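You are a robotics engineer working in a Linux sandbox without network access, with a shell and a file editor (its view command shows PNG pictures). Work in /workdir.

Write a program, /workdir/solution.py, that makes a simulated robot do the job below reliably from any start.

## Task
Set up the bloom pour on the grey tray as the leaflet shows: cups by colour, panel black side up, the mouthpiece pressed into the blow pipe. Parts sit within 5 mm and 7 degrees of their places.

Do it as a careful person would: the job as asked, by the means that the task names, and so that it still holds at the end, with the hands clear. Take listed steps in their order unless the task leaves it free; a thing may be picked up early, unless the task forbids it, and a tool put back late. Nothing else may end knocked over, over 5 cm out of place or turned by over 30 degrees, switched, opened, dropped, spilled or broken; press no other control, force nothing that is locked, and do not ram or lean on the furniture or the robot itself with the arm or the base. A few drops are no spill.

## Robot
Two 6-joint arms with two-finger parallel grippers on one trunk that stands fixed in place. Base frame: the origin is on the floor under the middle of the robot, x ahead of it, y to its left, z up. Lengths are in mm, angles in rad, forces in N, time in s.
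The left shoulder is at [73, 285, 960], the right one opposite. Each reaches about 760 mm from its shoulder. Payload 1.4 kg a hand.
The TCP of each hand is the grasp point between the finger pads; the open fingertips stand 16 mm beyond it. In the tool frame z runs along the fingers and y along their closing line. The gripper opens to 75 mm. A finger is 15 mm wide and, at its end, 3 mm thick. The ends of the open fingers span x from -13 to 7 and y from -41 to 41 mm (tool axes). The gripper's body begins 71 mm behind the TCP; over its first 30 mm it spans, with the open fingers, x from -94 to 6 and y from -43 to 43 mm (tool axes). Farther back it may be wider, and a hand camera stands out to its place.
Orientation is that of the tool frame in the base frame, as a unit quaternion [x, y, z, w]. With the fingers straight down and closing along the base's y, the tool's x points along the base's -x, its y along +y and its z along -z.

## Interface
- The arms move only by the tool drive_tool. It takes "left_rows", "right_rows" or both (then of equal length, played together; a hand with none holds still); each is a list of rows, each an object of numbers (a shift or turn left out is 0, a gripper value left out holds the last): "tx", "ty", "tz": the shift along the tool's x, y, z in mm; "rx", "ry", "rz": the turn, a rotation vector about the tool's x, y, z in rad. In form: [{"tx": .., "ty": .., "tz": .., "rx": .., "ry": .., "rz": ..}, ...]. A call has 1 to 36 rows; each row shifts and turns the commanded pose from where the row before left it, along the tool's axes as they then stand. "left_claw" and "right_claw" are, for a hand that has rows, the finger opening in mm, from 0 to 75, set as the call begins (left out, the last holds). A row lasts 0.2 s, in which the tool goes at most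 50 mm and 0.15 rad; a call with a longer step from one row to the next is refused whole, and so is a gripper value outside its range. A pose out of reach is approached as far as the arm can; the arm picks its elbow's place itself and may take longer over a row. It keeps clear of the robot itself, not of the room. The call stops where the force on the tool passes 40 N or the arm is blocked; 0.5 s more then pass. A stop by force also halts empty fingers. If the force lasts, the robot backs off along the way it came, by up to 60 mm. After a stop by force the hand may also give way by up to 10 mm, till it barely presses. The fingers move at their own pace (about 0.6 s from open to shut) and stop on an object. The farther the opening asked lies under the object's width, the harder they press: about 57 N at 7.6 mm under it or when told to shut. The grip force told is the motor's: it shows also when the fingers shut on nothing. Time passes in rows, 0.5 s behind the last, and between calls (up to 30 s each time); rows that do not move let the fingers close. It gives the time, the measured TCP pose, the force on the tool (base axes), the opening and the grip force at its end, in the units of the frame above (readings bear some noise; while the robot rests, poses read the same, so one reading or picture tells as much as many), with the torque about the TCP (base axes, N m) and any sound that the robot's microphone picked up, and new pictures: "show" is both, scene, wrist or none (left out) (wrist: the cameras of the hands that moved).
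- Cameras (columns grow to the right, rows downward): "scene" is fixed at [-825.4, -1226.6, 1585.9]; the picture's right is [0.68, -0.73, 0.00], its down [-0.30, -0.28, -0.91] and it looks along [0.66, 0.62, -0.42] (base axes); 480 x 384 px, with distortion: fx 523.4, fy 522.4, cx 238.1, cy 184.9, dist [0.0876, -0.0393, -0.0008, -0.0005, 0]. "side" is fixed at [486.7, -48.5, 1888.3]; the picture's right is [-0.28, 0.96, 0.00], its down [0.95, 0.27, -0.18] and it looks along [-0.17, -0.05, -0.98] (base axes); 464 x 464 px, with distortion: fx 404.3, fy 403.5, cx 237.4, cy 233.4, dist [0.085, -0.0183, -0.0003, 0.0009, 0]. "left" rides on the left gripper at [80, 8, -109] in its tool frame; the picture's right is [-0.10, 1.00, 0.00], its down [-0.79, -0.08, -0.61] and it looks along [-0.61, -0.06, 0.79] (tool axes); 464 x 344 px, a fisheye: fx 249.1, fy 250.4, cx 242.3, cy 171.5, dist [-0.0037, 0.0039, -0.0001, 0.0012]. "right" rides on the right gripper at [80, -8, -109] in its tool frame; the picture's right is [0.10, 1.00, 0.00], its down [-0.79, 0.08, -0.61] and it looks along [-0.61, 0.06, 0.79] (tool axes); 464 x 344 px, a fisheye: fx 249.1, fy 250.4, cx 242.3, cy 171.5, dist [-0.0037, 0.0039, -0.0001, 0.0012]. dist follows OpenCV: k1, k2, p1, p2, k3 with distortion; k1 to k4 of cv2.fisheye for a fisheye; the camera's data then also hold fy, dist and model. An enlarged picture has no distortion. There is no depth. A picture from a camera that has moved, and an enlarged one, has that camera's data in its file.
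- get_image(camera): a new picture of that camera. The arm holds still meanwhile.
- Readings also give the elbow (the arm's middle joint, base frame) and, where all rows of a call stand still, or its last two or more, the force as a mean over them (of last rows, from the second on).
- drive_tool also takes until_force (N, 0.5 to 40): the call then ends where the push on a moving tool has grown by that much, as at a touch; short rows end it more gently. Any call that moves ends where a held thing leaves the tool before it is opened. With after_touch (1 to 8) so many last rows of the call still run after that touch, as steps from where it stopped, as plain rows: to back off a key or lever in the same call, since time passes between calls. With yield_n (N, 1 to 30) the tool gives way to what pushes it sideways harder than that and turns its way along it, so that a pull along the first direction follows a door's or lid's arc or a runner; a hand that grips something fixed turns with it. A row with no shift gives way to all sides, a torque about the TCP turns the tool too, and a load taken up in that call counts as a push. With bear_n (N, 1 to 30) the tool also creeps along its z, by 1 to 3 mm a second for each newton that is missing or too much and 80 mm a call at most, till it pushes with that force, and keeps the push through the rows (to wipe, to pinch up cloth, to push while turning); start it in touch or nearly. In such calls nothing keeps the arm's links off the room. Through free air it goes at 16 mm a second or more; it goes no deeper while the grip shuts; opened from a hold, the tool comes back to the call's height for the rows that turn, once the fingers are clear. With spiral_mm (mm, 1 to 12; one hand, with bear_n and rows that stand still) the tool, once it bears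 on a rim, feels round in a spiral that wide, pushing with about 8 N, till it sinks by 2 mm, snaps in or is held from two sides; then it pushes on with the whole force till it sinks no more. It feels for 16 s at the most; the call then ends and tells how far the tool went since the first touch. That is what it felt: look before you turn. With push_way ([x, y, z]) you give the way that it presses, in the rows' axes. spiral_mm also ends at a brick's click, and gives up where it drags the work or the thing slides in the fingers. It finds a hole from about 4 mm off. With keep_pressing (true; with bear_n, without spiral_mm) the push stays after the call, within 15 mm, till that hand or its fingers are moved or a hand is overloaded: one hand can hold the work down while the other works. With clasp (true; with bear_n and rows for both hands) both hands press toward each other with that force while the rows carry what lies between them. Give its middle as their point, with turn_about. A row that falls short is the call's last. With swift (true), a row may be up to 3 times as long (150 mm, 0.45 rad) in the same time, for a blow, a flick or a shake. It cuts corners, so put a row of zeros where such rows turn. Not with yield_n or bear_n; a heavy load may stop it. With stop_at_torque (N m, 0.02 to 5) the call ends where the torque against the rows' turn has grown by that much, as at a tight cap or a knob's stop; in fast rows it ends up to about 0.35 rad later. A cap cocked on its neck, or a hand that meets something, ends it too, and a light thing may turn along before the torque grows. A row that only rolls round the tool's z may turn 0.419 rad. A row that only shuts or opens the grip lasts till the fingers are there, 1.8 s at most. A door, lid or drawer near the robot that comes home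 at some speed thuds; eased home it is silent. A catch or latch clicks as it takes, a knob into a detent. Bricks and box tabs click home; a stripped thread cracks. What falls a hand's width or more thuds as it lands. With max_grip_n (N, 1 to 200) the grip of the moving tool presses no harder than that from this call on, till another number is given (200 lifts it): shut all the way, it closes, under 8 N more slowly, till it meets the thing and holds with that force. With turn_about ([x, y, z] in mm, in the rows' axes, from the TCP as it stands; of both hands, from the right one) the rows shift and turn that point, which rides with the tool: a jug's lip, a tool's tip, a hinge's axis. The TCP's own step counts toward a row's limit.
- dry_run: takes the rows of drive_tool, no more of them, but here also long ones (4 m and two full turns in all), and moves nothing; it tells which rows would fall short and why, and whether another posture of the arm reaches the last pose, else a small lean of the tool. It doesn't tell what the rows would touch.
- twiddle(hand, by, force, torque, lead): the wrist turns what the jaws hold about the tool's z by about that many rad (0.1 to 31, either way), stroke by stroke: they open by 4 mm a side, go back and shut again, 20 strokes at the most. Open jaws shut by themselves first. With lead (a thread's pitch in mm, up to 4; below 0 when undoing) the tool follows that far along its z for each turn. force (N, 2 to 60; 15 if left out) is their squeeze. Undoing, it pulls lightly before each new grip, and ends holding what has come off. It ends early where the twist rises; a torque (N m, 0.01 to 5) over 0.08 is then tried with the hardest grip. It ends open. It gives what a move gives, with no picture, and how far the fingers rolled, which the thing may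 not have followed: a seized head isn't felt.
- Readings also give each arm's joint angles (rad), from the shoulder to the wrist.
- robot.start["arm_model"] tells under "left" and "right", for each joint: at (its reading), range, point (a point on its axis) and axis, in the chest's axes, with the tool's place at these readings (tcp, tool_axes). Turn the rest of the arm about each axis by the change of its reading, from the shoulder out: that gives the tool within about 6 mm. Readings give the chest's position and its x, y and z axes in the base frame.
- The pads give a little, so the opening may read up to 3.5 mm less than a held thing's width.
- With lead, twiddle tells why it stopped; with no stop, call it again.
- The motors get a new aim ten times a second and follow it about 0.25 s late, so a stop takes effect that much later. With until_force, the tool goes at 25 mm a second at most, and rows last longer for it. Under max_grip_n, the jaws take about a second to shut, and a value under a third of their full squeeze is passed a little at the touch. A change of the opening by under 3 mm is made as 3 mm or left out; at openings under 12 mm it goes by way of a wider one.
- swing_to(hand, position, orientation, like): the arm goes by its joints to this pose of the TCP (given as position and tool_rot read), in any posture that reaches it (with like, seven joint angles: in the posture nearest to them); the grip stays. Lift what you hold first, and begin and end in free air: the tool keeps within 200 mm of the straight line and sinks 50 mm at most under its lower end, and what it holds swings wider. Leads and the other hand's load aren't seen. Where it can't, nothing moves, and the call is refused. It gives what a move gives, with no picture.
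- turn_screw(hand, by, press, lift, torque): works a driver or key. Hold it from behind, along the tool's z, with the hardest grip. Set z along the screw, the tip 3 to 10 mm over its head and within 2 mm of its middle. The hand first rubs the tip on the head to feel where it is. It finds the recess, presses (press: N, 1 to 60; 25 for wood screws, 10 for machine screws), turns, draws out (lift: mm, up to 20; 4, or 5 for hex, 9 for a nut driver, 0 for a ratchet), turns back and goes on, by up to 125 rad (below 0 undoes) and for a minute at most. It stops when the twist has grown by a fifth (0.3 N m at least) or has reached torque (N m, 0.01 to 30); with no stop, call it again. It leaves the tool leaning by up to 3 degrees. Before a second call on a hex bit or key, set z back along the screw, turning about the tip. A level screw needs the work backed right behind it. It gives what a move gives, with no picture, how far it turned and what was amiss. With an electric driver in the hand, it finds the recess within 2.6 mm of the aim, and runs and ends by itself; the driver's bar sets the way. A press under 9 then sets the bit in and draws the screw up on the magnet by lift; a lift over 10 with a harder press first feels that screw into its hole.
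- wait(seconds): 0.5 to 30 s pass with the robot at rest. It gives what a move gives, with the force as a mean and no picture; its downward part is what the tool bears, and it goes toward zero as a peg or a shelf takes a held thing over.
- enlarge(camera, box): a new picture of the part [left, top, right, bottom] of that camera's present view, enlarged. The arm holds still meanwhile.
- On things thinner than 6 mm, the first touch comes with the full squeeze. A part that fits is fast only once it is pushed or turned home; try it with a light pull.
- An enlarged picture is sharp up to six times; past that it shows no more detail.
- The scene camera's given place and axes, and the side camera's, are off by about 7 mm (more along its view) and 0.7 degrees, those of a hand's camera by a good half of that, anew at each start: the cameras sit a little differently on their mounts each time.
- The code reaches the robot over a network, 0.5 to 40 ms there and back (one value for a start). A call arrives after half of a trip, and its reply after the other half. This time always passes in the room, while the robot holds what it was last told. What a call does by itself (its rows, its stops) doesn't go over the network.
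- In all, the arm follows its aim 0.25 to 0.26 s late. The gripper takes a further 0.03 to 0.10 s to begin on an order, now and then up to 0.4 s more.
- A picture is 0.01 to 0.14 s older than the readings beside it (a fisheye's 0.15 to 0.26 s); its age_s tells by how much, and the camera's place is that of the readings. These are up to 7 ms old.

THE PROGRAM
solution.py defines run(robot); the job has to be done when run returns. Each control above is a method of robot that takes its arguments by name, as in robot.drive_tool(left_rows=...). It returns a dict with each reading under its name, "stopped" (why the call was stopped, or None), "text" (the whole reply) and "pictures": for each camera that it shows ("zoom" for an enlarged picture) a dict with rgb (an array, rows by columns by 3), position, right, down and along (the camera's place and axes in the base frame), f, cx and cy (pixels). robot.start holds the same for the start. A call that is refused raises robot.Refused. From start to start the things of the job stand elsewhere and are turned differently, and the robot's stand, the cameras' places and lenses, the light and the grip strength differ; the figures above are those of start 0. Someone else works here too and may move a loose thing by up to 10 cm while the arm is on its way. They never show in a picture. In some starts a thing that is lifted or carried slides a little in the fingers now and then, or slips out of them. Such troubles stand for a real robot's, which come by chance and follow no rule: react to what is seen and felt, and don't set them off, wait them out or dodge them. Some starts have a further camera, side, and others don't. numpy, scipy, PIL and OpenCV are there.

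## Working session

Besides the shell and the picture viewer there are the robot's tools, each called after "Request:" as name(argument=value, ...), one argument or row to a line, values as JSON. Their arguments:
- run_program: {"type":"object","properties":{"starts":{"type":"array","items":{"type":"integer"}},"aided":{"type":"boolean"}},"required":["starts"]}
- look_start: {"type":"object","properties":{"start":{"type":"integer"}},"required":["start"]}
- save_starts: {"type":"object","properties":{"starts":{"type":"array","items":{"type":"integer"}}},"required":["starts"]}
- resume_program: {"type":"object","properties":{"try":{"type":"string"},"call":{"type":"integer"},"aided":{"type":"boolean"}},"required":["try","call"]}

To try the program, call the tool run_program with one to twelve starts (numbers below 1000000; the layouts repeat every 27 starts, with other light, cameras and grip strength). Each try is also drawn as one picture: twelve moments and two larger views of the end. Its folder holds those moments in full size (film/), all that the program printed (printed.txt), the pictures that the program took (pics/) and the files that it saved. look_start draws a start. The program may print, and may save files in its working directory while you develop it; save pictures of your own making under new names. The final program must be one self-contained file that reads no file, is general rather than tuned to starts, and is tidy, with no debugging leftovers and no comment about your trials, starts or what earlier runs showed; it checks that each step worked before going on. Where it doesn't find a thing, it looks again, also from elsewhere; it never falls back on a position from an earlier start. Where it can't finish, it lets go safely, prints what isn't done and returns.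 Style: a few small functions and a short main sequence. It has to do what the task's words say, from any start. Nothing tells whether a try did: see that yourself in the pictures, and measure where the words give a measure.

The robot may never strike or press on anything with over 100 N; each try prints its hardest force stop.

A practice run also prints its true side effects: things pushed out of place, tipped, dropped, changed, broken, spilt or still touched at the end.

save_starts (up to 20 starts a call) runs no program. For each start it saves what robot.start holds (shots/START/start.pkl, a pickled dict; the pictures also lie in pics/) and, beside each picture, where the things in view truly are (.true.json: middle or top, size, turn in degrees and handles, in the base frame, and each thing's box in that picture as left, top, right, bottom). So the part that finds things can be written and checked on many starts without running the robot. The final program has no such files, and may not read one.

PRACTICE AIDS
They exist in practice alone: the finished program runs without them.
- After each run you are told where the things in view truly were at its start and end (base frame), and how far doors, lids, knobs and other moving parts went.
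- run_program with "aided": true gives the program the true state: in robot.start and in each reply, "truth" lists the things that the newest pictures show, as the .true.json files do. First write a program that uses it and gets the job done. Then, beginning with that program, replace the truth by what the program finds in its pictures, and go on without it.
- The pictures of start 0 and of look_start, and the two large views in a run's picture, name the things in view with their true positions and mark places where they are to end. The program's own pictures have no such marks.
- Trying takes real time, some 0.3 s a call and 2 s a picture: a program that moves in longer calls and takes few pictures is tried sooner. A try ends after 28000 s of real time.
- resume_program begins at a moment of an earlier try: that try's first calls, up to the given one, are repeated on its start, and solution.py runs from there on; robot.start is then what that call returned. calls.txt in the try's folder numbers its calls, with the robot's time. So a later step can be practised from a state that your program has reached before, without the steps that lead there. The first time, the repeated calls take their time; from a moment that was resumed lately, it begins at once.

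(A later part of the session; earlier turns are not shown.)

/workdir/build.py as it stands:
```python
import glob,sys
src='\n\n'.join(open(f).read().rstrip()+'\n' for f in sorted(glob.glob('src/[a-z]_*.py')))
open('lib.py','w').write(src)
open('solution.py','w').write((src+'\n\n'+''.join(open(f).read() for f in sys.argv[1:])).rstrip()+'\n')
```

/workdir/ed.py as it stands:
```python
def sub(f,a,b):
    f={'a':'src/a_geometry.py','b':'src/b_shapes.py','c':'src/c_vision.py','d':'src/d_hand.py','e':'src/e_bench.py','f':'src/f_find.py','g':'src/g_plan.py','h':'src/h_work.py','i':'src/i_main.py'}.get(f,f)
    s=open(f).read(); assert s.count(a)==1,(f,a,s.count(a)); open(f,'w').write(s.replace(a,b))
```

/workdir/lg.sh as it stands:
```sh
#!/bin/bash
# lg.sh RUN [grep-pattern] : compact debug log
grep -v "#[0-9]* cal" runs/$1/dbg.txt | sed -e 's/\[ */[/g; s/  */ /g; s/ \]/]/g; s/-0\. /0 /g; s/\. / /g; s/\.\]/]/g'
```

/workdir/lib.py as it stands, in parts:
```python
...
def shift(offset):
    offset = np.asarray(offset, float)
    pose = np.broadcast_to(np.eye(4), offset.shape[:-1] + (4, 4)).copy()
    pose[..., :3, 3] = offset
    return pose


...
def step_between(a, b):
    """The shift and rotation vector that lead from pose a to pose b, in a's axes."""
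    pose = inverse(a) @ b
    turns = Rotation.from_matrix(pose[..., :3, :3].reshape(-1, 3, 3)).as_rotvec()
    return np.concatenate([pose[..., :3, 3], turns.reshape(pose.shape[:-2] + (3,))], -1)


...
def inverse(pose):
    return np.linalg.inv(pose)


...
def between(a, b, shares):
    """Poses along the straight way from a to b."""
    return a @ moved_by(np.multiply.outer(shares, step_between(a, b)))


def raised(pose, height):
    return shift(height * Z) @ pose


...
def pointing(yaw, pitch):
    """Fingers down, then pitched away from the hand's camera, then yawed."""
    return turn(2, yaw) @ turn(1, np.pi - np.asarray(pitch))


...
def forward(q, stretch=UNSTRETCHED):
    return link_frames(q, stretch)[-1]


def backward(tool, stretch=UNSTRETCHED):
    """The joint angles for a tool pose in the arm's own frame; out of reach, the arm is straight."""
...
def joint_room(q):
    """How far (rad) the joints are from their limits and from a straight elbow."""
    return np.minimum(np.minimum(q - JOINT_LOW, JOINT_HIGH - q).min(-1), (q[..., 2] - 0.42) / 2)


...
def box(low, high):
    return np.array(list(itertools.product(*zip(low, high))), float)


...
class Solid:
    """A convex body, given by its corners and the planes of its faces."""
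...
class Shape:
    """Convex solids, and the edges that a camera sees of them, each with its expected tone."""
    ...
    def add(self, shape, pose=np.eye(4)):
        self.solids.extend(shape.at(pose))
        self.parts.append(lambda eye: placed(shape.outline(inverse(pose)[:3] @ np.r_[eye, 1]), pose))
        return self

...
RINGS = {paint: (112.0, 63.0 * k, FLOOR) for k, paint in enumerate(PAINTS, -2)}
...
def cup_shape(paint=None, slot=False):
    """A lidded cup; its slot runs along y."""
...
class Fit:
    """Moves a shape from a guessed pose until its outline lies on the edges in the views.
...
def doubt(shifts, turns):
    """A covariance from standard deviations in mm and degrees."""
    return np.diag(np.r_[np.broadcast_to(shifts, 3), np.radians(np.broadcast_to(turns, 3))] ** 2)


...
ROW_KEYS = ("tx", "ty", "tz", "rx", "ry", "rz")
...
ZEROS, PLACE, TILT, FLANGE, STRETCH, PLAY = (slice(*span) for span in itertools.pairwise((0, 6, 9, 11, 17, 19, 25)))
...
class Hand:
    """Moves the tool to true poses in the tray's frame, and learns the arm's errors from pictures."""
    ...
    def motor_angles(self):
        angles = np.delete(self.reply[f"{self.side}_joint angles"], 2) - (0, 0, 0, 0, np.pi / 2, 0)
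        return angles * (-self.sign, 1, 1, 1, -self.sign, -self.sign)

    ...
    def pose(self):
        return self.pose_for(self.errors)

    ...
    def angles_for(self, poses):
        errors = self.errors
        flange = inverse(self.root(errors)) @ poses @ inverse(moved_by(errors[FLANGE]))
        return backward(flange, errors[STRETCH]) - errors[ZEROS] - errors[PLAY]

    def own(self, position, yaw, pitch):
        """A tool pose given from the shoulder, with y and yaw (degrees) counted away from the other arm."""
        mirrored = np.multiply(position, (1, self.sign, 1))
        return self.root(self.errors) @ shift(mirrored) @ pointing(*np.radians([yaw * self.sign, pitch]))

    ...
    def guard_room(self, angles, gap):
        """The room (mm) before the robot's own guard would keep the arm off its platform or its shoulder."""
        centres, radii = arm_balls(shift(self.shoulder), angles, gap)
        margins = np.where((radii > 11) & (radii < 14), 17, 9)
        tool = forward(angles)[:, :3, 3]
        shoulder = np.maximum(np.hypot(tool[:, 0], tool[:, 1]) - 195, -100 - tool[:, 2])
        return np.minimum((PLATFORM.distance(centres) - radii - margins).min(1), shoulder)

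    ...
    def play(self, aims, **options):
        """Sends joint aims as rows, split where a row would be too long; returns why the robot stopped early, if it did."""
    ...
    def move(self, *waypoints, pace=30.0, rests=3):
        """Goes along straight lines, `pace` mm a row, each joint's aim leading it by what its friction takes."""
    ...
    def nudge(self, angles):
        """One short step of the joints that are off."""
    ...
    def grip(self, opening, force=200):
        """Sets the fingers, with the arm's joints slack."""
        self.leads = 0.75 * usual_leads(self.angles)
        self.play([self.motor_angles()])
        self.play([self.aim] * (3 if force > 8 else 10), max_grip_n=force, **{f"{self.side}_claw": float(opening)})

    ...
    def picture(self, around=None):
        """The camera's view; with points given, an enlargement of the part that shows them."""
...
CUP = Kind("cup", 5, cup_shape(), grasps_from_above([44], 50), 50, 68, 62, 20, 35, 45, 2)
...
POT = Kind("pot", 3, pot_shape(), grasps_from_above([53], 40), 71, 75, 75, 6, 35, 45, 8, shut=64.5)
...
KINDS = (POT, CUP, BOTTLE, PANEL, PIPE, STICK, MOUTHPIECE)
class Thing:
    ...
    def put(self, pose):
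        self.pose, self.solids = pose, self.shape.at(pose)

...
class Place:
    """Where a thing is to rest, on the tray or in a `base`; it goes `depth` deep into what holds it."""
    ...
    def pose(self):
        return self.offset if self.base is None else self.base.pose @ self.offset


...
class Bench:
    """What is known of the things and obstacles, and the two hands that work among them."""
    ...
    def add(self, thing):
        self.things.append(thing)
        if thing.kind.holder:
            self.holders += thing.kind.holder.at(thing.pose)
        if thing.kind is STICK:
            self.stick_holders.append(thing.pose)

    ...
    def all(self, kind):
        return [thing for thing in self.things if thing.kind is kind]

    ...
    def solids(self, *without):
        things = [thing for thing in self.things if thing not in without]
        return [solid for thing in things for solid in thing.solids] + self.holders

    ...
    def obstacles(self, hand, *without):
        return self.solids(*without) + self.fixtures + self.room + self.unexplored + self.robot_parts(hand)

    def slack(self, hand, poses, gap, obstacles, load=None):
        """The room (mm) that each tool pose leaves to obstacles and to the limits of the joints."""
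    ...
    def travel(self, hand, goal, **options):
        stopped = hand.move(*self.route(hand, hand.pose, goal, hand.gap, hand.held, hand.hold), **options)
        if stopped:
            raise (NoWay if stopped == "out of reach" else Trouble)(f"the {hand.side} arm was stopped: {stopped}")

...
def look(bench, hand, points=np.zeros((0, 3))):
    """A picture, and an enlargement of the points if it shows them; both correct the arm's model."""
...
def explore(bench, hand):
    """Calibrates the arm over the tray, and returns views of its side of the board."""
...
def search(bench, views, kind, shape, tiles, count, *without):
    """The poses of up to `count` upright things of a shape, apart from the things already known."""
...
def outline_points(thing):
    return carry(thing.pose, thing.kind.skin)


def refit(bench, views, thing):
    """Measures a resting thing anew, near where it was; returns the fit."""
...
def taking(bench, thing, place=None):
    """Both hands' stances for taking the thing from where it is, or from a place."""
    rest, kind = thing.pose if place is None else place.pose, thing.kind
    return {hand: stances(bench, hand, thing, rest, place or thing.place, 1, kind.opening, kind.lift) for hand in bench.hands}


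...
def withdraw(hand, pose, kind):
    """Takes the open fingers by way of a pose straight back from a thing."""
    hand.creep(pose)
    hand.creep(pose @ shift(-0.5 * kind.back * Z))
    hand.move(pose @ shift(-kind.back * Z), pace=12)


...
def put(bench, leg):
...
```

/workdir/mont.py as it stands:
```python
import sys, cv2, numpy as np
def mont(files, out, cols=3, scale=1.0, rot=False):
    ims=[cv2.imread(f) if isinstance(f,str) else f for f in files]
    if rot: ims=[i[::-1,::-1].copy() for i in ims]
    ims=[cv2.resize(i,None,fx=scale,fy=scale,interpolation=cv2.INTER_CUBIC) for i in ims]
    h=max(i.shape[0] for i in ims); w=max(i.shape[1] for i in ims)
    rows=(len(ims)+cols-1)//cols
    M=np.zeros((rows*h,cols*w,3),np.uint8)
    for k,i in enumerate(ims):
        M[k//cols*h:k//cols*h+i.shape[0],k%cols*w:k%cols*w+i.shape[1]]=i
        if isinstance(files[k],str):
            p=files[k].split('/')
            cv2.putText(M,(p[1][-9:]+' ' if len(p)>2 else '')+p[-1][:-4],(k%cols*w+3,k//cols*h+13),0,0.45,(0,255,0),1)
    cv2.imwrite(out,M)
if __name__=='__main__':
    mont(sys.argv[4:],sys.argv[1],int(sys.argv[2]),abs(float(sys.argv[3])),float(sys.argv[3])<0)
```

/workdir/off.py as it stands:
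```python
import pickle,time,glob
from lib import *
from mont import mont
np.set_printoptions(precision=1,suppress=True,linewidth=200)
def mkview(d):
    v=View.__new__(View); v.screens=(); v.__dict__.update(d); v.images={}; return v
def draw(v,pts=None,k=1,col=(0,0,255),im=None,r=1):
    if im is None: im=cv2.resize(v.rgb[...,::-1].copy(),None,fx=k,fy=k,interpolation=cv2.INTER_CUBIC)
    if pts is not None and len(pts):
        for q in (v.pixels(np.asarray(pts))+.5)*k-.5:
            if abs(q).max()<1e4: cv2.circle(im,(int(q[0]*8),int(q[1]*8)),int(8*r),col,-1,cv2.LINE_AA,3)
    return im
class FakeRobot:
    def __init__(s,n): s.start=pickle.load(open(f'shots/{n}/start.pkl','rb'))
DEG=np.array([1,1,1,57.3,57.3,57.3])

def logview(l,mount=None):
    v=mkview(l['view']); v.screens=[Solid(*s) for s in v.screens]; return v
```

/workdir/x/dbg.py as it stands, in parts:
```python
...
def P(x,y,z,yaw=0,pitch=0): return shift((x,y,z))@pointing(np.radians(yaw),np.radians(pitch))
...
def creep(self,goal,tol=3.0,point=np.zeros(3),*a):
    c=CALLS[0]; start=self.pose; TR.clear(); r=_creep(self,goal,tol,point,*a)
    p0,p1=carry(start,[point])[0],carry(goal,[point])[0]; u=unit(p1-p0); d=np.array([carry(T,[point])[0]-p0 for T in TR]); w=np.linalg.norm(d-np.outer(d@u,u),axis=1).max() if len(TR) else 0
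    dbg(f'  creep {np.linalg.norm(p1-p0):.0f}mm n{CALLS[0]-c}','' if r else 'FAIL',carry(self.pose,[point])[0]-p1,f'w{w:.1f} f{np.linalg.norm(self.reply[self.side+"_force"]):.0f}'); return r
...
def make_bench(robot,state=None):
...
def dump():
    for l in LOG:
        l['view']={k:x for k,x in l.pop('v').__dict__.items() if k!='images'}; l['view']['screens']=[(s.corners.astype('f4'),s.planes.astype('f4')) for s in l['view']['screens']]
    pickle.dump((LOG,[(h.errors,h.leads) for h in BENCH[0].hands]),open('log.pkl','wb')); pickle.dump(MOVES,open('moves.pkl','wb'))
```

View /workdir/v/a.png

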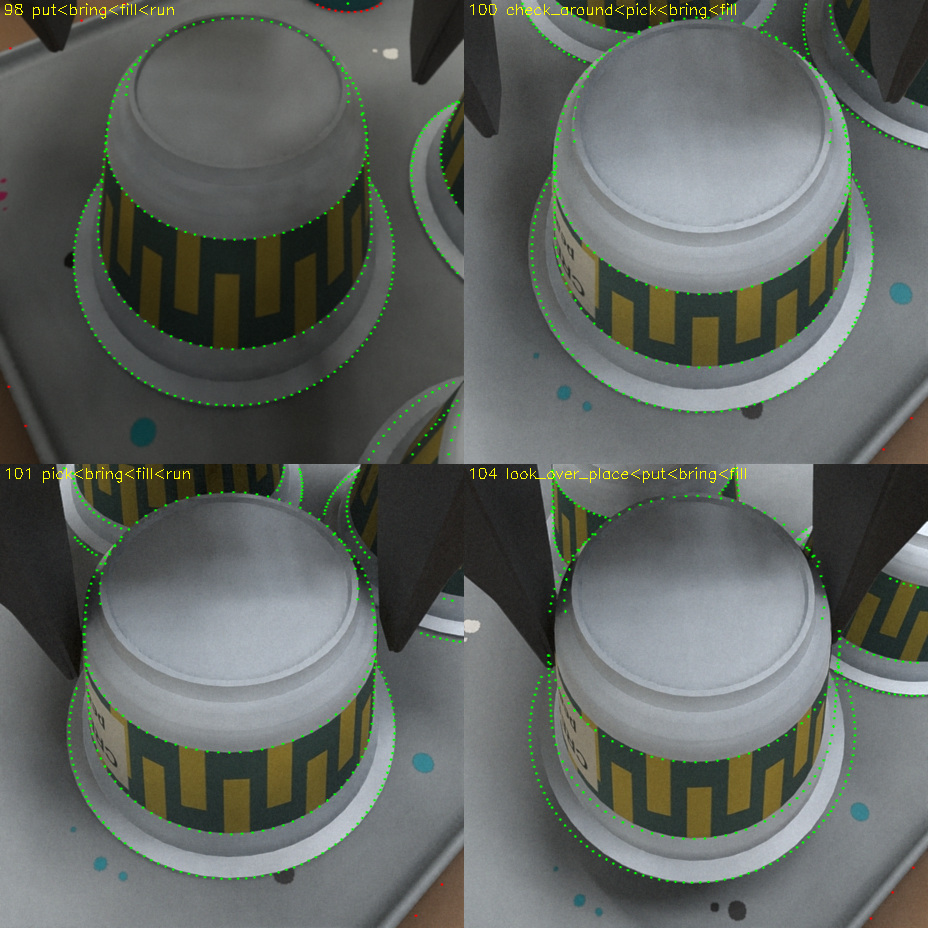

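```bash
cd /workdir && cat > x/s3.py <<'E'
def run(robot):
  bench=make_bench(robot)
  try:
    for h in bench.hands[::-1]: h.move(h.rest,rests=0)
    h=bench.hands[0]; views=explore(bench,h); bench.unexplored=[]
    tiles=np.array([(x,y,0) for x in (45,90,135) for y in (180,225,270,315,360,405)],float)
    for p in search(bench,views,POT,POT.shape,tiles,2): bench.add(Thing(POT,p))
    bench.holders+=[Solid(box((-150,190,0),(0,420,62)))]
    G=shift(53*Z)@pointing(0,0)
    def dent(t,v):
        R=[]
        for sy in np.arange(.88,1.021,.01):
            f=Fit(v[1:],Shape().add(t.shape,np.diag([1,sy,1,1])),shift(t.pose[:3,3]),doubt((2,2,1),.3),bench.solids(t)); R.append((round(f.share,2),round(sy,2)))
        return tuple(map(float,max(R)[::-1]))
    for t,(cap,floor) in zip(sorted(bench.all(POT),key=lambda t:t.pose[1,3]),((2,63),(3,66))):
      for rep in range(3):
        h.grip(75); bench.travel(h,shift(t.pose[:3,3])@G@shift(-45*Z)); v=look(bench,h,outline_points(t)); refit(bench,v,t); d0=dent(t,v)
        T=shift(t.pose[:3,3]*(1,1,0))@G; h.creep(T,1.5); h.play([h.motor_angles()]); g=[]
        for k in range(4):
            s=h.play([h.aim]*2,max_grip_n=cap,left_claw=floor); g.append(f"{h.gap}/{h.reply['left_grasp_force']}{'S' if s else ''}")
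        h.held,h.hold=t,inverse(h.pose)@t.pose; n=0
        for k in range(4): n+=bool(h.nudge(h.angles_for(raised(T,5*k+5))))
        for k in range(2): n+=bool(h.move(raised(T,90),raised(T,20)))
        r=h.robot.get_image(camera='left'); p=np.array(h.reply['left_position']); o=min((o for o in r['truth'] if 'pot' in o['name']),key=lambda o:np.linalg.norm(p-o['centre']))
        print(cap,floor,d0,' '.join(g),'|',h.gap,h.reply['left_grasp_force'],'stops',n,round(o['centre'][2]-p[2]),o['tilt'])
        h.creep(T); h.grip(75); h.held=None; withdraw(h,h.pose,POT)
      v=look(bench,h,outline_points(t)); print(dent(t,v))
  except Exception as e: print(repr(e))
E
python build.py x/dbg.py x/s3.py
```

```text
(no output)
```

Request:
run_program(
  starts=[2,3,6],
  aided=true,
)

```text
start 2: the program ran to its end; ended at 271 s after 252 calls; force stops 0; side effects: bs pot0 broken; picture: runs/029_start2/film.png
truly, at the start (base frame, mm): stand pot middle [442.0, 287.0, 759.0], turned -130.0 degrees; stand pot middle [442.0, 412.0, 759.0], turned 180.0 degrees; primed oval panel middle [267.0, 352.0, 787.0], turned -90.0 degrees; mixing stick middle [483.0, -145.0, 794.0], turned 0.0 degrees; lidded black paint cup middle [292.0, -258.0, 754.0], turned -90.0 degrees; lidded white paint cup middle [217.0, -338.0, 754.0], turned -90.0 degrees; stand pot middle [387.0, -250.0, 759.0], turned -80.0 degrees; lidded pink paint cup middle [195.0, -246.0, 754.0], turned -167.0 degrees; mixing stick middle [483.0, -268.0, 794.0], turned 0.0 degrees; mixing stick middle [483.0, -186.0, 794.0], turned 0.0 degrees; lidded yellow paint cup middle [217.0, -178.0, 754.0], turned -90.0 degrees; mixing stick middle [483.0, -309.0, 794.0], turned 0.0 degrees;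 lidded purple paint cup middle [292.0, -178.0, 754.0], turned -90.0 degrees; activator bottle middle [322.0, -367.0, 771.0], turned -68.0 degrees; short blow pipe middle [377.0, -345.0, 802.0], turned 180.0 degrees; mixing stick middle [483.0, -227.0, 794.0], turned 0.0 degrees
truly, at the end (base frame, mm): stand pot middle [439.0, 286.0, 759.0], turned -130.0 degrees; stand pot middle [439.0, 409.0, 759.0], turned -179.0 degrees; primed oval panel middle [267.0, 352.0, 787.0], turned -90.0 degrees; mixing stick middle [483.0, -145.0, 794.0], turned 0.0 degrees; lidded black paint cup middle [292.0, -258.0, 754.0], turned -90.0 degrees; lidded white paint cup middle [217.0, -338.0, 754.0], turned -90.0 degrees; stand pot middle [387.0, -250.0, 759.0], turned -80.0 degrees; lidded pink paint cup middle [195.0, -246.0, 754.0], turned -167.0 degrees; mixing stick middle [483.0, -268.0, 794.0], turned 0.0 degrees; mixing stick middle [483.0, -186.0, 794.0], turned 0.0 degrees; lidded yellow paint cup middle [217.0, -178.0, 754.0], turned -90.0 degrees; mixing stick middle [483.0, -309.0, 794.0], turned 0.0 degrees; lidded purple paint cup middle [292.0, -178.0, 754.0], turned -90.0 degrees; activator bottle middle [322.0, -367.0, 771.0], turned -68.0 degrees; short blow pipe middle [377.0, -345.0, 802.0], turned 180.0 degrees; mixing stick middle [483.0, -227.0, 794.0], turned 0.0 degrees
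2 63 (1.0, 0.74) 66.7/1.8 66.5/1.8 66.5/1.0 66.5/1.6 | 66.5 1.6 stops 0 -19 0
2 63 (1.0, 0.77) 66.3/1.6 66.3/1.9 66.3/0.5 66.1/1.4 | 66.3 1.5 stops 0 -21 0
2 63 (1.0, 0.76) 66.1/1.0 66.1/1.3 66.1/0.8 66.1/0.9 | 66.1 1.2 stops 0 -21 0
(0.97, 0.77)
3 66 (1.0, 0.73) 66.3/1.8 66.3/2.0 66.3/1.6 66.3/1.8 | 66.3 2.1 stops 0 -23 0
3 66 (1.0, 0.75) 65.7/3.6 65.5/2.4S 65.5/3.0 65.5/2.3 | 65.5 2.4 stops 0 -22 0
3 66 (1.0, 0.74) 65.7/0.1S 65.7/0.1 65.7/0.1 65.7/0.0 | 65.7 0.0 stops 0 -43 0
(0.9, 0.79)

start 3: the program ran to its end; ended at 283 s after 264 calls; force stops 0; side effects: none; picture: runs/029_start3/film.png
truly, at the start (base frame, mm): stand pot middle [492.0, 237.0, 759.0], turned -130.0 degrees; stand pot middle [492.0, 362.0, 759.0], turned 180.0 degrees; primed oval panel middle [317.0, 302.0, 787.0], turned -90.0 degrees; mixing stick middle [533.0, -195.0, 794.0], turned 0.0 degrees; lidded black paint cup middle [342.0, -308.0, 754.0], turned -90.0 degrees; lidded white paint cup middle [272.0, -411.0, 754.0], turned -5.0 degrees; stand pot middle [437.0, -300.0, 759.0], turned -80.0 degrees; lidded pink paint cup middle [267.0, -308.0, 754.0], turned -90.0 degrees; mixing stick middle [533.0, -318.0, 794.0], turned 0.0 degrees; mixing stick middle [533.0, -236.0, 794.0], turned 0.0 degrees; lidded yellow paint cup middle [267.0, -228.0, 754.0], turned -90.0 degrees; mixing stick middle [533.0, -359.0, 794.0], turned 0.0 degrees; lidded purple paint cup middle [342.0, -228.0, 754.0], turned -90.0 degrees; activator bottle middle [339.0, -405.0, 771.0], turned 118.0 degrees; short blow pipe middle [427.0, -395.0, 802.0], turned 180.0 degrees; mixing stick middle [533.0, -277.0, 794.0], turned 0.0 degrees
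truly, at the end (base frame, mm): stand pot middle [490.0, 237.0, 759.0], turned -130.0 degrees; stand pot middle [494.0, 360.0, 759.0], turned 179.0 degrees; primed oval panel middle [317.0, 302.0, 787.0], turned -90.0 degrees; mixing stick middle [533.0, -195.0, 794.0], turned 0.0 degrees; lidded black paint cup middle [342.0, -308.0, 754.0], turned -90.0 degrees; lidded white paint cup middle [272.0, -411.0, 754.0], turned -5.0 degrees; stand pot middle [437.0, -300.0, 759.0], turned -80.0 degrees; lidded pink paint cup middle [267.0, -308.0, 754.0], turned -90.0 degrees; mixing stick middle [533.0, -318.0, 794.0], turned 0.0 degrees; mixing stick middle [533.0, -236.0, 794.0], turned 0.0 degrees; lidded yellow paint cup middle [267.0, -228.0, 754.0], turned -90.0 degrees; mixing stick middle [533.0, -359.0, 794.0], turned 0.0 degrees; lidded purple paint cup middle [342.0, -228.0, 754.0], turned -90.0 degrees; activator bottle middle [339.0, -405.0, 771.0], turned 118.0 degrees; short blow pipe middle [427.0, -395.0, 802.0], turned 180.0 degrees; mixing stick middle [533.0, -277.0, 794.0], turned 0.0 degrees
2 63 (1.0, 0.78) 66.0/4.5 65.5/2.5 65.5/2.8 65.5/2.7 | 65.5 2.7 stops 0 -21 1
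2 63 (1.0, 0.76) 67.7/0.9 64.3/3.4 64.3/3.5 64.3/3.7 | 64.3 3.6 stops 0 -19 1
2 63 (0.99, 0.78) 66.2/1.1 66.2/1.2 64.3/13.4 61.8/3.5S | 61.8 4.0 stops 0 -21 0
(0.96, 0.79)
3 66 (1.0, 0.75) 64.6/3.6S 64.6/3.1 64.6/3.0 64.6/2.9 | 64.6 2.8 stops 0 -19 0
3 66 (0.97, 0.77) 65.8/0.7S 65.8/1.5 65.8/0.9 65.8/1.0 | 65.8 1.0 stops 0 -22 0
3 66 (0.97, 0.8) 65.5/2.4S 65.5/1.8 65.5/1.6 65.5/2.3 | 65.5 2.1 stops 0 -21 0
(0.97, 0.8)

start 6: the program ran to its end; ended at 69 s after 48 calls; force stops 0; side effects: bs pot1 broken; picture: runs/029_start6/film.png
truly, at the start (base frame, mm): stand pot middle [542.0, 337.0, 759.0], turned -130.0 degrees; stand pot middle [522.0, 477.0, 759.0], turned 73.0 degrees; primed oval panel middle [367.0, 402.0, 787.0], turned -90.0 degrees; mixing stick middle [583.0, -95.0, 794.0], turned 0.0 degrees; lidded black paint cup middle [392.0, -208.0, 754.0], turned -90.0 degrees; lidded white paint cup middle [293.0, -272.0, 754.0], turned 92.0 degrees; stand pot middle [485.0, -179.0, 759.0], turned -11.0 degrees; lidded pink paint cup middle [305.0, -200.0, 754.0], turned -17.0 degrees; mixing stick middle [583.0, -218.0, 794.0], turned 0.0 degrees; mixing stick middle [583.0, -136.0, 794.0], turned 0.0 degrees; lidded yellow paint cup middle [317.0, -128.0, 754.0], turned -90.0 degrees; mixing stick middle [583.0, -259.0, 794.0], turned 0.0 degrees; lidded purple paint cup middle [392.0, -128.0, 754.0], turned -90.0 degrees; activator bottle middle [422.0, -288.0, 771.0], turned 22.0 degrees; short blow pipe middle [477.0, -295.0, 802.0], turned 180.0 degrees; mixing stick middle [583.0, -177.0, 794.0], turned 0.0 degrees
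truly, at the end (base frame, mm): stand pot middle [542.0, 338.0, 759.0], turned -130.0 degrees; stand pot middle [522.0, 477.0, 759.0], turned 73.0 degrees; primed oval panel middle [367.0, 402.0, 787.0], turned -90.0 degrees; mixing stick middle [583.0, -95.0, 794.0], turned 0.0 degrees; lidded black paint cup middle [392.0, -208.0, 754.0], turned -90.0 degrees; lidded white paint cup middle [293.0, -272.0, 754.0], turned 92.0 degrees; stand pot middle [485.0, -179.0, 759.0], turned -11.0 degrees; lidded pink paint cup middle [305.0, -200.0, 754.0], turned -17.0 degrees; mixing stick middle [583.0, -218.0, 794.0], turned 0.0 degrees; mixing stick middle [583.0, -136.0, 794.0], turned 0.0 degrees; lidded yellow paint cup middle [317.0, -128.0, 754.0], turned -90.0 degrees; mixing stick middle [583.0, -259.0, 794.0], turned 0.0 degrees; lidded purple paint cup middle [392.0, -128.0, 754.0], turned -90.0 degrees; activator bottle middle [422.0, -288.0, 771.0], turned 22.0 degrees; short blow pipe middle [477.0, -295.0, 802.0], turned 180.0 degrees; mixing stick middle [583.0, -177.0, 794.0], turned 0.0 degrees
NoWay('the left arm cannot reach')
```

```bash
cd /workdir && ./lg.sh 029_start6 | tail -12 | cut -c1-140; grep -B3 SOUND runs/029_start2/dbg.txt | cut -c1-140; tail -22 runs/029_start6/calls.txt | tr '\n' ' '
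```

```text
 grip 75 -> 75.0 0.0N z 288.3
 #10 refit pot 372/0.69 [14 1.8 9 0.8 -2.1 -3.3] -> [114 242.5 9.8] yaw -3 lean 2.2
 creep 46mm n14 [1.3 0.4 2.3] w7.1 f7
 STOP 41 stopped in row 1 (left hand): the held thing left the tool; the commanded pose is now the measured one
 SOUND 41 heard: crack
 AIM_HERE 42
  #22 refit pot 437/0.70 [-1.4 -0.5  0.3  0.  -0.  -0. ] -> [ 96.7 363.9   1.5] yaw 0 lean 0.3
  creep 46mm n7  [-1.1 -0.7 -1.1] w1.7 f3
   STOP 226 stopped in row 2 (left hand): the held thing left the tool; the commanded pose is now the measured one
   SOUND 226 heard: crack
27 48.9 s drive_tool 28 50.0 s drive_tool 29 51.0 s drive_tool 30 51.9 s drive_tool 31 52.9 s drive_tool 32 53.8 s drive_tool 33 54.7 s drive_tool 34 55.7 s drive_tool 35 56.6 s drive_tool 36 57.5 s drive_tool 37 58.4 s drive_tool 38 59.3 s drive_tool 39 60.0 s drive_tool 40 62.1 s drive_tool 41 62.5 s drive_tool 42 63.2 s swing_to 43 64.1 s drive_tool 44 65.0 s drive_tool 45 65.9 s drive_tool 46 66.8 s drive_tool 47 67.8 s drive_tool 48 68.7 s drive_tool 
```

```bash
cd /workdir && python - <<'E'
from ed import sub
sub('x/s3.py','((2,63),(3,66))','((1.5,0),(200,67.5))')
sub('x/s3.py','for rep in range(3)','for rep in range(4)')
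sub('x/s3.py','''        T=shift(t.pose[:3,3]*(1,1,0))@G; h.creep(T,1.5); h.play([h.motor_angles()]); g=[]
        for k in range(4):
            s=h.play([h.aim]*2,max_grip_n=cap,left_claw=floor); g.append(f"{h.gap}/{h.reply['left_grasp_force']}{'S' if s else ''}")
''','''        h.creep(shift(t.pose[:3,3]*(1,1,0))@raised(G,13),1.5); refit(bench,[h.picture(outline_points(t))],t)
        T=shift(t.pose[:3,3])@G; h.creep(raised(T,13) if floor else T,1.5); h.play([h.motor_angles()]); g=[]
        def note(s): g.append(f"{h.gap}/{h.reply['left_grasp_force']}{'S' if s else ''}")
        note(h.play([h.aim],max_grip_n=cap,left_claw=floor))
        for k in range(4): note(h.nudge(h.angles_for(raised(T,9-4*k))) if floor else h.play([h.aim]))
''')
E
python build.py x/dbg.py x/s3.py
```

```text
(no output)
```

Request:
run_program(
  starts=[2,6],
  aided=true,
)

```text
start 2: the program ran to its end; ended at 358 s after 344 calls; force stops 0; side effects: none; picture: runs/030_start2/film.png
truly, at the start (base frame, mm): stand pot middle [442.0, 287.0, 759.0], turned -130.0 degrees; stand pot middle [442.0, 412.0, 759.0], turned 180.0 degrees; primed oval panel middle [267.0, 352.0, 787.0], turned -90.0 degrees; mixing stick middle [483.0, -145.0, 794.0], turned 0.0 degrees; lidded black paint cup middle [292.0, -258.0, 754.0], turned -90.0 degrees; lidded white paint cup middle [217.0, -338.0, 754.0], turned -90.0 degrees; stand pot middle [387.0, -250.0, 759.0], turned -80.0 degrees; lidded pink paint cup middle [195.0, -246.0, 754.0], turned -167.0 degrees; mixing stick middle [483.0, -268.0, 794.0], turned 0.0 degrees; mixing stick middle [483.0, -186.0, 794.0], turned 0.0 degrees; lidded yellow paint cup middle [217.0, -178.0, 754.0], turned -90.0 degrees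; mixing stick middle [483.0, -309.0, 794.0], turned 0.0 degrees; lidded purple paint cup middle [292.0, -178.0, 754.0], turned -90.0 degrees; activator bottle middle [322.0, -367.0, 771.0], turned -68.0 degrees; short blow pipe middle [377.0, -345.0, 802.0], turned 180.0 degrees; mixing stick middle [483.0, -227.0, 794.0], turned 0.0 degrees
truly, at the end (base frame, mm): stand pot middle [435.0, 286.0, 759.0], turned -131.0 degrees; stand pot middle [386.0, 393.0, 759.0], turned 179.0 degrees; primed oval panel middle [267.0, 352.0, 787.0], turned -90.0 degrees; mixing stick middle [483.0, -145.0, 794.0], turned 0.0 degrees; lidded black paint cup middle [292.0, -258.0, 754.0], turned -90.0 degrees; lidded white paint cup middle [217.0, -338.0, 754.0], turned -90.0 degrees; stand pot middle [387.0, -250.0, 759.0], turned -80.0 degrees; lidded pink paint cup middle [195.0, -246.0, 754.0], turned -167.0 degrees; mixing stick middle [483.0, -268.0, 794.0], turned 0.0 degrees; mixing stick middle [483.0, -186.0, 794.0], turned 0.0 degrees; lidded yellow paint cup middle [217.0, -178.0, 754.0], turned -90.0 degrees; mixing stick middle [483.0, -309.0, 794.0], turned 0.0 degrees; lidded purple paint cup middle [292.0, -178.0, 754.0], turned -90.0 degrees; activator bottle middle [322.0, -367.0, 771.0], turned -68.0 degrees; short blow pipe middle [377.0, -345.0, 802.0], turned 180.0 degrees; mixing stick middle [483.0, -227.0, 794.0], turned 0.0 degrees
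1.5 0 (1.0, 0.75) 64.8/6.0 64.0/2.1 64.0/3.3 64.0/2.9 64.0/2.7 | 64.0 2.7 stops 0 -21 0
1.5 0 (0.98, 0.79) 66.1/1.3 66.1/1.3 66.1/0.8 66.1/1.2 66.1/1.7 | 66.1 0.9 stops 0 -20 0
1.5 0 (0.98, 0.78) 66.5/2.2 66.3/1.0 66.3/1.2 66.3/1.0 66.3/1.7 | 66.3 1.2 stops 0 -18 0
1.5 0 (0.99, 0.76) 66.1/1.0 62.1/4.7 61.9/2.9 61.9/3.4 61.9/3.4 | 61.9 3.2 stops 0 -20 0
(0.96, 0.78)
200 67.5 (0.99, 0.03) 67.8/0.0 67.8/0.1 67.8/0.0 67.8/0.1 67.8/0.0 | 67.8 0.1 stops 0 -43 0
200 67.5 (1.01, 0.03) 67.8/0.1 67.8/0.0 67.8/0.1 67.8/0.1 67.8/0.1 | 67.8 0.2 stops 0 -42 0
200 67.5 (0.94, 0.03) 67.8/0.0 67.8/0.1 67.8/0.0 67.8/0.1 67.8/0.2 | 67.8 0.1 stops 0 -43 0
200 67.5 (0.96, 0.03) 67.8/0.1 67.8/0.0 67.8/0.0 67.8/0.0 67.8/0.0 | 67.8 0.1 stops 0 -42 0
(1.02, 0.03)

start 6: the program ran to its end; ended at 66 s after 46 calls; force stops 0; side effects: bs pot1 is still touched; picture: runs/030_start6/film.png
truly, at the start (base frame, mm): stand pot middle [542.0, 337.0, 759.0], turned -130.0 degrees; stand pot middle [522.0, 477.0, 759.0], turned 73.0 degrees; primed oval panel middle [367.0, 402.0, 787.0], turned -90.0 degrees; mixing stick middle [583.0, -95.0, 794.0], turned 0.0 degrees; lidded black paint cup middle [392.0, -208.0, 754.0], turned -90.0 degrees; lidded white paint cup middle [293.0, -272.0, 754.0], turned 92.0 degrees; stand pot middle [485.0, -179.0, 759.0], turned -11.0 degrees; lidded pink paint cup middle [305.0, -200.0, 754.0], turned -17.0 degrees; mixing stick middle [583.0, -218.0, 794.0], turned 0.0 degrees; mixing stick middle [583.0, -136.0, 794.0], turned 0.0 degrees; lidded yellow paint cup middle [317.0, -128.0, 754.0], turned -90.0 degrees; mixing stick middle [583.0, -259.0, 794.0], turned 0.0 degrees; lidded purple paint cup middle [392.0, -128.0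, 754.0], turned -90.0 degrees; activator bottle middle [422.0, -288.0, 771.0], turned 22.0 degrees; short blow pipe middle [477.0, -295.0, 802.0], turned 180.0 degrees; mixing stick middle [583.0, -177.0, 794.0], turned 0.0 degrees
truly, at the end (base frame, mm): stand pot middle [541.0, 338.0, 782.0], turned -130.0 degrees; stand pot middle [522.0, 477.0, 759.0], turned 73.0 degrees; primed oval panel middle [367.0, 402.0, 787.0], turned -90.0 degrees; mixing stick middle [583.0, -95.0, 794.0], turned 0.0 degrees; lidded black paint cup middle [392.0, -208.0, 754.0], turned -90.0 degrees; lidded white paint cup middle [293.0, -272.0, 754.0], turned 92.0 degrees; stand pot middle [485.0, -179.0, 759.0], turned -11.0 degrees; lidded pink paint cup middle [305.0, -200.0, 754.0], turned -17.0 degrees; mixing stick middle [583.0, -218.0, 794.0], turned 0.0 degrees; mixing stick middle [583.0, -136.0, 794.0], turned 0.0 degrees; lidded yellow paint cup middle [317.0, -128.0, 754.0], turned -90.0 degrees; mixing stick middle [583.0, -259.0, 794.0], turned 0.0 degrees; lidded purple paint cup middle [392.0, -128.0, 754.0], turned -90.0 degrees; activator bottle middle [422.0, -288.0, 771.0], turned 22.0 degrees; short blow pipe middle [477.0, -295.0, 802.0], turned 180.0 degrees; mixing stick middle [583.0, -177.0, 794.0], turned 0.0 degrees
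NoWay('the left arm cannot reach')
```

```bash
cd /workdir && python - <<'E'
from ed import sub
sub('x/s3.py','((1.5,0),(200,67.5))','((200,68),(200,66.5))')
sub('x/s3.py','h.move(raised(T,90),raised(T,20))','h.move(raised(shift((-60,0,0))@T,70),raised(T,20))')
sub('x/s3.py','for rep in range(4)','for rep in range(3)')
sub('x/s3.py','''h.creep(shift(t.pose[:3,3]*(1,1,0))@raised(G,13),1.5)''','''h.creep(shift(t.pose[:3,3]*(1,1,0))@raised(G,15),1.5)''')
sub('x/s3.py','''h.creep(raised(T,13) if floor else T,1.5)''','''h.creep(raised(T,15),1.5)''')
sub('x/s3.py','''raised(T,9-4*k)''','''raised(T,11-5*k)''')
sub('x/s3.py','''        h.held,h.hold=t,inverse(h.pose)@t.pose; n=0
''','''        h.held,h.hold=t,inverse(h.pose)@t.pose; n=0; g.append(f"z{h.pose[2,3]-t.pose[2,3]:.0f} f{h.reply['left_force'][2]}"); T=h.pose
''')
E
python build.py x/dbg.py x/s3.py
```

```text
(no output)
```

Request:
run_program(
  starts=[3,6],
  aided=true,
)

```text
start 3: the program ran to its end; ended at 284 s after 278 calls; force stops 0; side effects: none; picture: runs/031_start3/film.png
truly, at the start (base frame, mm): stand pot middle [492.0, 237.0, 759.0], turned -130.0 degrees; stand pot middle [492.0, 362.0, 759.0], turned 180.0 degrees; primed oval panel middle [317.0, 302.0, 787.0], turned -90.0 degrees; mixing stick middle [533.0, -195.0, 794.0], turned 0.0 degrees; lidded black paint cup middle [342.0, -308.0, 754.0], turned -90.0 degrees; lidded white paint cup middle [272.0, -411.0, 754.0], turned -5.0 degrees; stand pot middle [437.0, -300.0, 759.0], turned -80.0 degrees; lidded pink paint cup middle [267.0, -308.0, 754.0], turned -90.0 degrees; mixing stick middle [533.0, -318.0, 794.0], turned 0.0 degrees; mixing stick middle [533.0, -236.0, 794.0], turned 0.0 degrees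; lidded yellow paint cup middle [267.0, -228.0, 754.0], turned -90.0 degrees; mixing stick middle [533.0, -359.0, 794.0], turned 0.0 degrees; lidded purple paint cup middle [342.0, -228.0, 754.0], turned -90.0 degrees; activator bottle middle [339.0, -405.0, 771.0], turned 118.0 degrees; short blow pipe middle [427.0, -395.0, 802.0], turned 180.0 degrees; mixing stick middle [533.0, -277.0, 794.0], turned 0.0 degrees
truly, at the end (base frame, mm): stand pot middle [492.0, 235.0, 759.0], turned -134.0 degrees; stand pot middle [490.0, 362.0, 759.0], turned 180.0 degrees; primed oval panel middle [317.0, 302.0, 787.0], turned -90.0 degrees; mixing stick middle [533.0, -195.0, 794.0], turned 0.0 degrees; lidded black paint cup middle [342.0, -308.0, 754.0], turned -90.0 degrees; lidded white paint cup middle [272.0, -411.0, 754.0], turned -5.0 degrees; stand pot middle [437.0, -300.0, 759.0], turned -80.0 degrees; lidded pink paint cup middle [267.0, -308.0, 754.0], turned -90.0 degrees; mixing stick middle [533.0, -318.0, 794.0], turned 0.0 degrees; mixing stick middle [533.0, -236.0, 794.0], turned 0.0 degrees; lidded yellow paint cup middle [267.0, -228.0, 754.0], turned -90.0 degrees; mixing stick middle [533.0, -359.0, 794.0], turned 0.0 degrees; lidded purple paint cup middle [342.0, -228.0, 754.0], turned -90.0 degrees; activator bottle middle [339.0, -405.0, 771.0], turned 118.0 degrees; short blow pipe middle [427.0, -395.0, 802.0], turned 180.0 degrees; mixing stick middle [533.0, -277.0, 794.0], turned 0.0 degrees
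200 68 (1.0, 0.78) 68.0/0.0 68.0/0.0 68.0/0.0 68.0/0.0 68.2/1.5 z53 f4.6 | 68.1 0.7 stops 0 -24 0
200 68 (1.0, 0.74) 68.0/0.0 68.0/0.1 68.0/0.1 68.0/0.2 68.1/0.6 z53 f4.0 | 68.0 0.1 stops 0 -47 0
200 68 (1.0, 0.74) 68.0/0.0 68.0/0.1 68.0/0.0 68.0/0.1 68.1/0.8 z53 f3.6 | 68.0 0.1 stops 0 -45 0
(1.0, 0.75)
200 66.5 (1.0, 0.74) 67.0/0.1 67.0/0.0 67.0/0.1 66.4/0.7 66.5/2.2 z53 f5.7 | 66.5 1.8 stops 0 -22 0
200 66.5 (1.0, 0.75) 66.5/0.0 66.5/0.0 66.5/0.4 66.8/1.5 66.8/1.9 z54 f5.6 | 66.7 1.2 stops 0 -23 1
200 66.5 (1.0, 0.75) 66.7/0.0 66.7/0.1 66.8/0.5 67.0/1.8 66.5/2.0 z54 f4.7 | 66.5 1.7 stops 0 -23 1
(1.0, 0.74)

start 6: the program ran to its end; ended at 332 s after 321 calls; force stops 1, the hardest at 40 N; side effects: bs pot0 broken; picture: runs/031_start6/film.png
truly, at the start (base frame, mm): stand pot middle [542.0, 337.0, 759.0], turned -130.0 degrees; stand pot middle [522.0, 477.0, 759.0], turned 73.0 degrees; primed oval panel middle [367.0, 402.0, 787.0], turned -90.0 degrees; mixing stick middle [583.0, -95.0, 794.0], turned 0.0 degrees; lidded black paint cup middle [392.0, -208.0, 754.0], turned -90.0 degrees; lidded white paint cup middle [293.0, -272.0, 754.0], turned 92.0 degrees; stand pot middle [485.0, -179.0, 759.0], turned -11.0 degrees; lidded pink paint cup middle [305.0, -200.0, 754.0], turned -17.0 degrees; mixing stick middle [583.0, -218.0, 794.0], turned 0.0 degrees; mixing stick middle [583.0, -136.0, 794.0], turned 0.0 degrees; lidded yellow paint cup middle [317.0, -128.0, 754.0], turned -90.0 degrees; mixing stick middle [583.0, -259.0, 794.0], turned 0.0 degrees; lidded purple paint cup middle [392.0, -128.0, 754.0], turned -90.0 degrees; activator bottle middle [422.0, -288.0, 771.0], turned 22.0 degrees; short blow pipe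 middle [477.0, -295.0, 802.0], turned 180.0 degrees; mixing stick middle [583.0, -177.0, 794.0], turned 0.0 degrees
truly, at the end (base frame, mm): stand pot middle [525.0, 338.0, 759.0], turned -134.0 degrees; stand pot middle [525.0, 468.0, 759.0], turned 77.0 degrees; primed oval panel middle [367.0, 402.0, 787.0], turned -90.0 degrees; mixing stick middle [583.0, -95.0, 794.0], turned 0.0 degrees; lidded black paint cup middle [392.0, -208.0, 754.0], turned -90.0 degrees; lidded white paint cup middle [293.0, -272.0, 754.0], turned 92.0 degrees; stand pot middle [485.0, -179.0, 759.0], turned -11.0 degrees; lidded pink paint cup middle [305.0, -200.0, 754.0], turned -17.0 degrees; mixing stick middle [583.0, -218.0, 794.0], turned 0.0 degrees; mixing stick middle [583.0, -136.0, 794.0], turned 0.0 degrees; lidded yellow paint cup middle [317.0, -128.0, 754.0], turned -90.0 degrees; mixing stick middle [583.0, -259.0, 794.0], turned 0.0 degrees; lidded purple paint cup middle [392.0, -128.0, 754.0], turned -90.0 degrees; activator bottle middle [422.0, -288.0, 771.0], turned 22.0 degrees; short blow pipe middle [477.0, -295.0, 802.0], turned 180.0 degrees; mixing stick middle [583.0, -177.0, 794.0], turned 0.0 degrees
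200 68 (1.0, 0.75) 68.0/0.0 68.0/0.0 68.0/0.0 68.0/0.1 68.0/1.2 z52 f3.0 | 68.0 0.0 stops 0 -48 0
200 68 (1.0, 0.72) 68.0/0.1 68.0/0.1 68.0/0.1 68.0/0.1 68.0/0.9 z49 f2.2 | 68.0 0.2 stops 0 -45 0
200 68 (1.0, 0.72) 68.0/0.1 68.0/0.1 68.0/0.0 68.0/0.1 68.0/0.5 z49 f1.8 | 68.0 0.3 stops 0 -23 0
(1.0, 0.78)
200 66.5 (1.01, 0.09) 67.0/0.0 67.0/0.0 64.7/8.1 67.0/0.8 67.0/0.0 z49 f1.5 | 67.0 0.1 stops 0 -46 0
200 66.5 (0.88, 0.18) 66.6/0.3 66.6/0.1 66.6/0.1 66.6/0.2 66.6/0.1 z51 f0.1 | 66.6 0.0 stops 0 -52 0
Trouble('the left arm was stopped: stopped in row 4 (left hand): the force on the tool passed its limit at 40 N (the readings are from after the stop); the commanded pose is now the measured one')
```

```bash
cd /workdir && cat > st.py <<'E'
from off import *
def load(path):
    st=pickle.load(open(path,'rb')); r=FakeRobot(0); r.start=st['start']; b=Bench([Hand(r,s) for s in ('left','right')])
    for h,d,rp in zip(b.hands,st['hands'],st['replies']): h.__dict__.update(d); h.reply=rp
    for n,p,pose,pl in st['things']:
        t=Thing([k for k in KINDS if k.name==n][0],pose); t.paint=p; t.place=Place(pose) if pl else None
        if p: t.shape=cup_shape(p,True)
        b.things.append(t)
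    b.holders=[Solid(*s) for s in st['holders']]; b.stick_holders=st['stick_holders']; b.unexplored=[]
    return b
E
cat > t1.py <<'E'
from st import *
b=load('runs/028_start0/state85.pkl')
for h in b.hands: print(h.side,np.degrees(h.errors[ZEROS]),h.errors[PLACE],h.errors[FLANGE]*DEG)
black=[t for t in b.things if t.paint=='black'][0]; black.put(shift(RINGS['black']))
h=b.hands[1]
for t in b.all(CUP):
    if t.paint in('black','purple'): continue
    tools=t.pose@CUP.tools; ang=h.angles_for(tools); ob=b.obstacles(h,t)
    s=b.slack(h,tools,68,ob); jr=70*joint_room(ang); gr=h.guard_room(ang,68)
    S=taking(b,t); print(t,t.pose[:3,3],[np.isfinite(S[x].costs).sum() for x in b.hands])
    for k in np.argsort(-s)[:4]:
        T=tools[k]; y=T[:3,1]; print('  ',round(s[k],1),'joint',round(jr[k]),'guard',round(gr[k]),'yaw',round(np.degrees(np.arctan2(-y[0],y[1]))),'pitch',round(np.degrees(np.arccos(-T[2,2]))),'up',[round(float(b.slack(h,P[None],68,ob)[0])) for P in (raised(T,17),raised(T,35),T@shift(-22*Z),T@shift(-45*Z))],[round(float(h.guard_room(h.angles_for(P[None]),68)[0])) for P in (raised(T,35),T@shift(-45*Z))])
E
python t1.py
```

```text
left [ 0.   0.1  0.  -0.6  1.   1.4] [47.1 73.3 -5.8] [-0.3  1.  -1.2 -0.   0.3  0. ]
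right [ 0.5  0.6  1.1  1.9  1.9 -2.4] [62.8 77.3 -1.9] [-1.7  0.5 -1.6 -0.  -0.  -0.1]
yellow cup [-125.  -225.1   -0.7] [np.int64(0), np.int64(0)]
   2.0 joint 26 guard 2 yaw -29 pitch 0 up [3, 3, 3, 3] [3, 3]
   0.8 joint 28 guard 1 yaw -14 pitch 0 up [12, 13, 13, 13] [13, 13]
   -0.4 joint 29 guard 0 yaw 1 pitch 0 up [14, 16, 14, 16] [22, 22]
   -1.4 joint 30 guard -1 yaw 16 pitch 0 up [14, 15, 14, 15] [15, 15]
white cup [-121.8 -400.9   -0.8] [np.int64(0), np.int64(0)]
   -2.4 joint 37 guard -2 yaw -31 pitch 0 up [4, 4, 4, 4] [4, 4]
   -2.6 joint 28 guard -2 yaw 44 pitch 0 up [-2, -2, -2, -2] [-1, -1]
   -2.7 joint 31 guard -3 yaw 29 pitch 0 up [8, 8, 8, 9] [9, 9]
   -2.8 joint 36 guard -3 yaw -16 pitch 0 up [15, 15, 15, 15] [15, 15]
pink cup [-125.  -304.9   -0.7] [np.int64(0), np.int64(0)]
   -0.9 joint 25 guard -1 yaw -30 pitch 0 up [4, 4, 4, 4] [4, 4]
   -1.8 joint 26 guard -2 yaw -15 pitch 0 up [14, 15, 15, 15] [15, 15]
   -2.5 joint 26 guard -3 yaw 0 pitch 0 up [14, 16, 15, 16] [23, 23]
   -3.1 joint 26 guard -3 yaw 15 pitch 0 up [12, 15, 14, 16] [17, 17]
```

```bash
cd /workdir && cat gd3.py | head -30; grep -A0 "would meet" runs/028_start9/dbg.txt | cut -c1-300; ls x
```

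```text
from off import *
S,free=pickle.load(open('guard.pkl','rb'))
H={s:Hand(FakeRobot(3),s) for s in('left','right')}
np.set_printoptions(precision=0)
S.append(('right',forward(np.array([.536,.028,2.541,.581,-.023,-1.606]))))
# camera vs own shoulder
for s,T in S:
    h=H[s]; q=backward(T); c,r=h.balls(q,75,True); d=PLATFORM.distance(c)-r
    if d.min()>10 and q[1]<-0.2:
        cam=c[-2:]-h.shoulder; print(np.hypot(cam[:,0],cam[:,1]).round(),cam[:,2].round(),round(q[1],2),end=' | ')
print()
for x,y,z in [(-94,43,-71),(-94,45,-60),(-98,47,-55),(-94,43,-55),(-100,45,-62)]:
    out=[]
    for s,T in S:
        h=H[s]; q=backward(T); c,r=h.balls(q,75,True); d=PLATFORM.distance(c)-r
        if d.min()>5 and q[1]>-0.2:
            e=PLATFORM.distance(carry(shift(h.shoulder)@T,[(x,y,z),(x,-y,z),(x,y,-100),(x,-y,-100),(-45,y+10,z),(-45,-y-10,z)])); out.append((min(d.min(),e.min())))
    print((x,y,z),np.sort(out)[::-1][:14])
left hand out of reach, approached as far as the arm can: row 20 (row 20: the arm would meet
--
left hand out of reach, approached as far as the arm can: row 1 (row 1: the arm would meet 
common.py
dbg.py
e1.py
e2.py
s1.py
s2.py
s3.py
```

```bash
cd /workdir && cat x/s1.py | head -40; cat gd2.py | head -20
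```

```text
def run(robot):
    bench=Bench([Hand(robot,s) for s in ('left','right')])
    try:
        for h in bench.hands[::-1]: h.move(h.rest,rests=0)
        for h in bench.hands:
            explore(bench,h); bench.park(h)
        print(round(time.time()-T0),h.reply['time_s'])
    except Exception: traceback.print_exc()
    finally: dump()
from off import *
S,free=pickle.load(open('guard.pkl','rb'))
H={s:Hand(FakeRobot(3),s) for s in('left','right')}
np.set_printoptions(precision=0)
def ev(side,T):
    h=H[side]; q=backward(T); c,r=h.balls(q,75,True); d=PLATFORM.distance(c)-r; return d,q,c
for s,T in S:
    d,q,c=ev(s,T)
    if d.min()>12:
        print(s[0],round(d.min()),d.argmin(),'tcp',T[:3,3]+H[s].shoulder,'pitch',round(np.degrees(np.arccos(-T[2,2]))),'q',np.round(q,2).tolist(),'ball',c[d.argmin()],'wristball',round(d[:10].min()),d[:10].argmin())
q=np.array([.536,.028,2.541,.581,-.023,-1.606]); print(forward(q)[:3,3]+H['right'].shoulder); d,q,c=ev('right',forward(q)); print(d.min(),d.argmin(),c[d.argmin()],d[:10])
```

```bash
cd /workdir && cat > x/g1.py <<'E'
def run(robot):
    bench=make_bench(robot); rng=np.random.default_rng(1); out=[]
    for h in bench.hands[::-1]: h.move(h.rest,rests=0)
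    for h in bench.hands:
      for home in (((300,60,-20),0,10),((260,-100,-120),0,0)):
        h.move(h.own(*home)); A=forward(h.aim); n=0
        while n<110:
            r,az=rng.uniform(90,260),rng.uniform(-1.3,1.3)
            B=shift((r*np.cos(az),r*np.sin(az),rng.uniform(-200,70)))@pointing(az+rng.uniform(-2,2),np.radians(rng.uniform(-20,65)))
            P=between(A,B,np.linspace(0,1,37)); q=backward(P); ok=np.cumprod(joint_room(q)>0.02).astype(bool); P=P[ok]
            if len(P)<12 or h.guard_room(q[ok],75).min()>15: continue
            rows=[dict(zip(ROW_KEYS,s.tolist())) for s in step_between(P[:-1],P[1:])]; n+=1
            t=robot.dry_run(**{h.side+'_rows':rows})['text']; out.append((h.side,P,t))
      h.move(h.rest)
    pickle.dump((out,[h.shoulder for h in bench.hands]),open('guard2.pkl','wb')); print(out[0][2][:300],out[1][2][:300])
E
python build.py x/dbg.py x/g1.py
```

```text
(no output)
```

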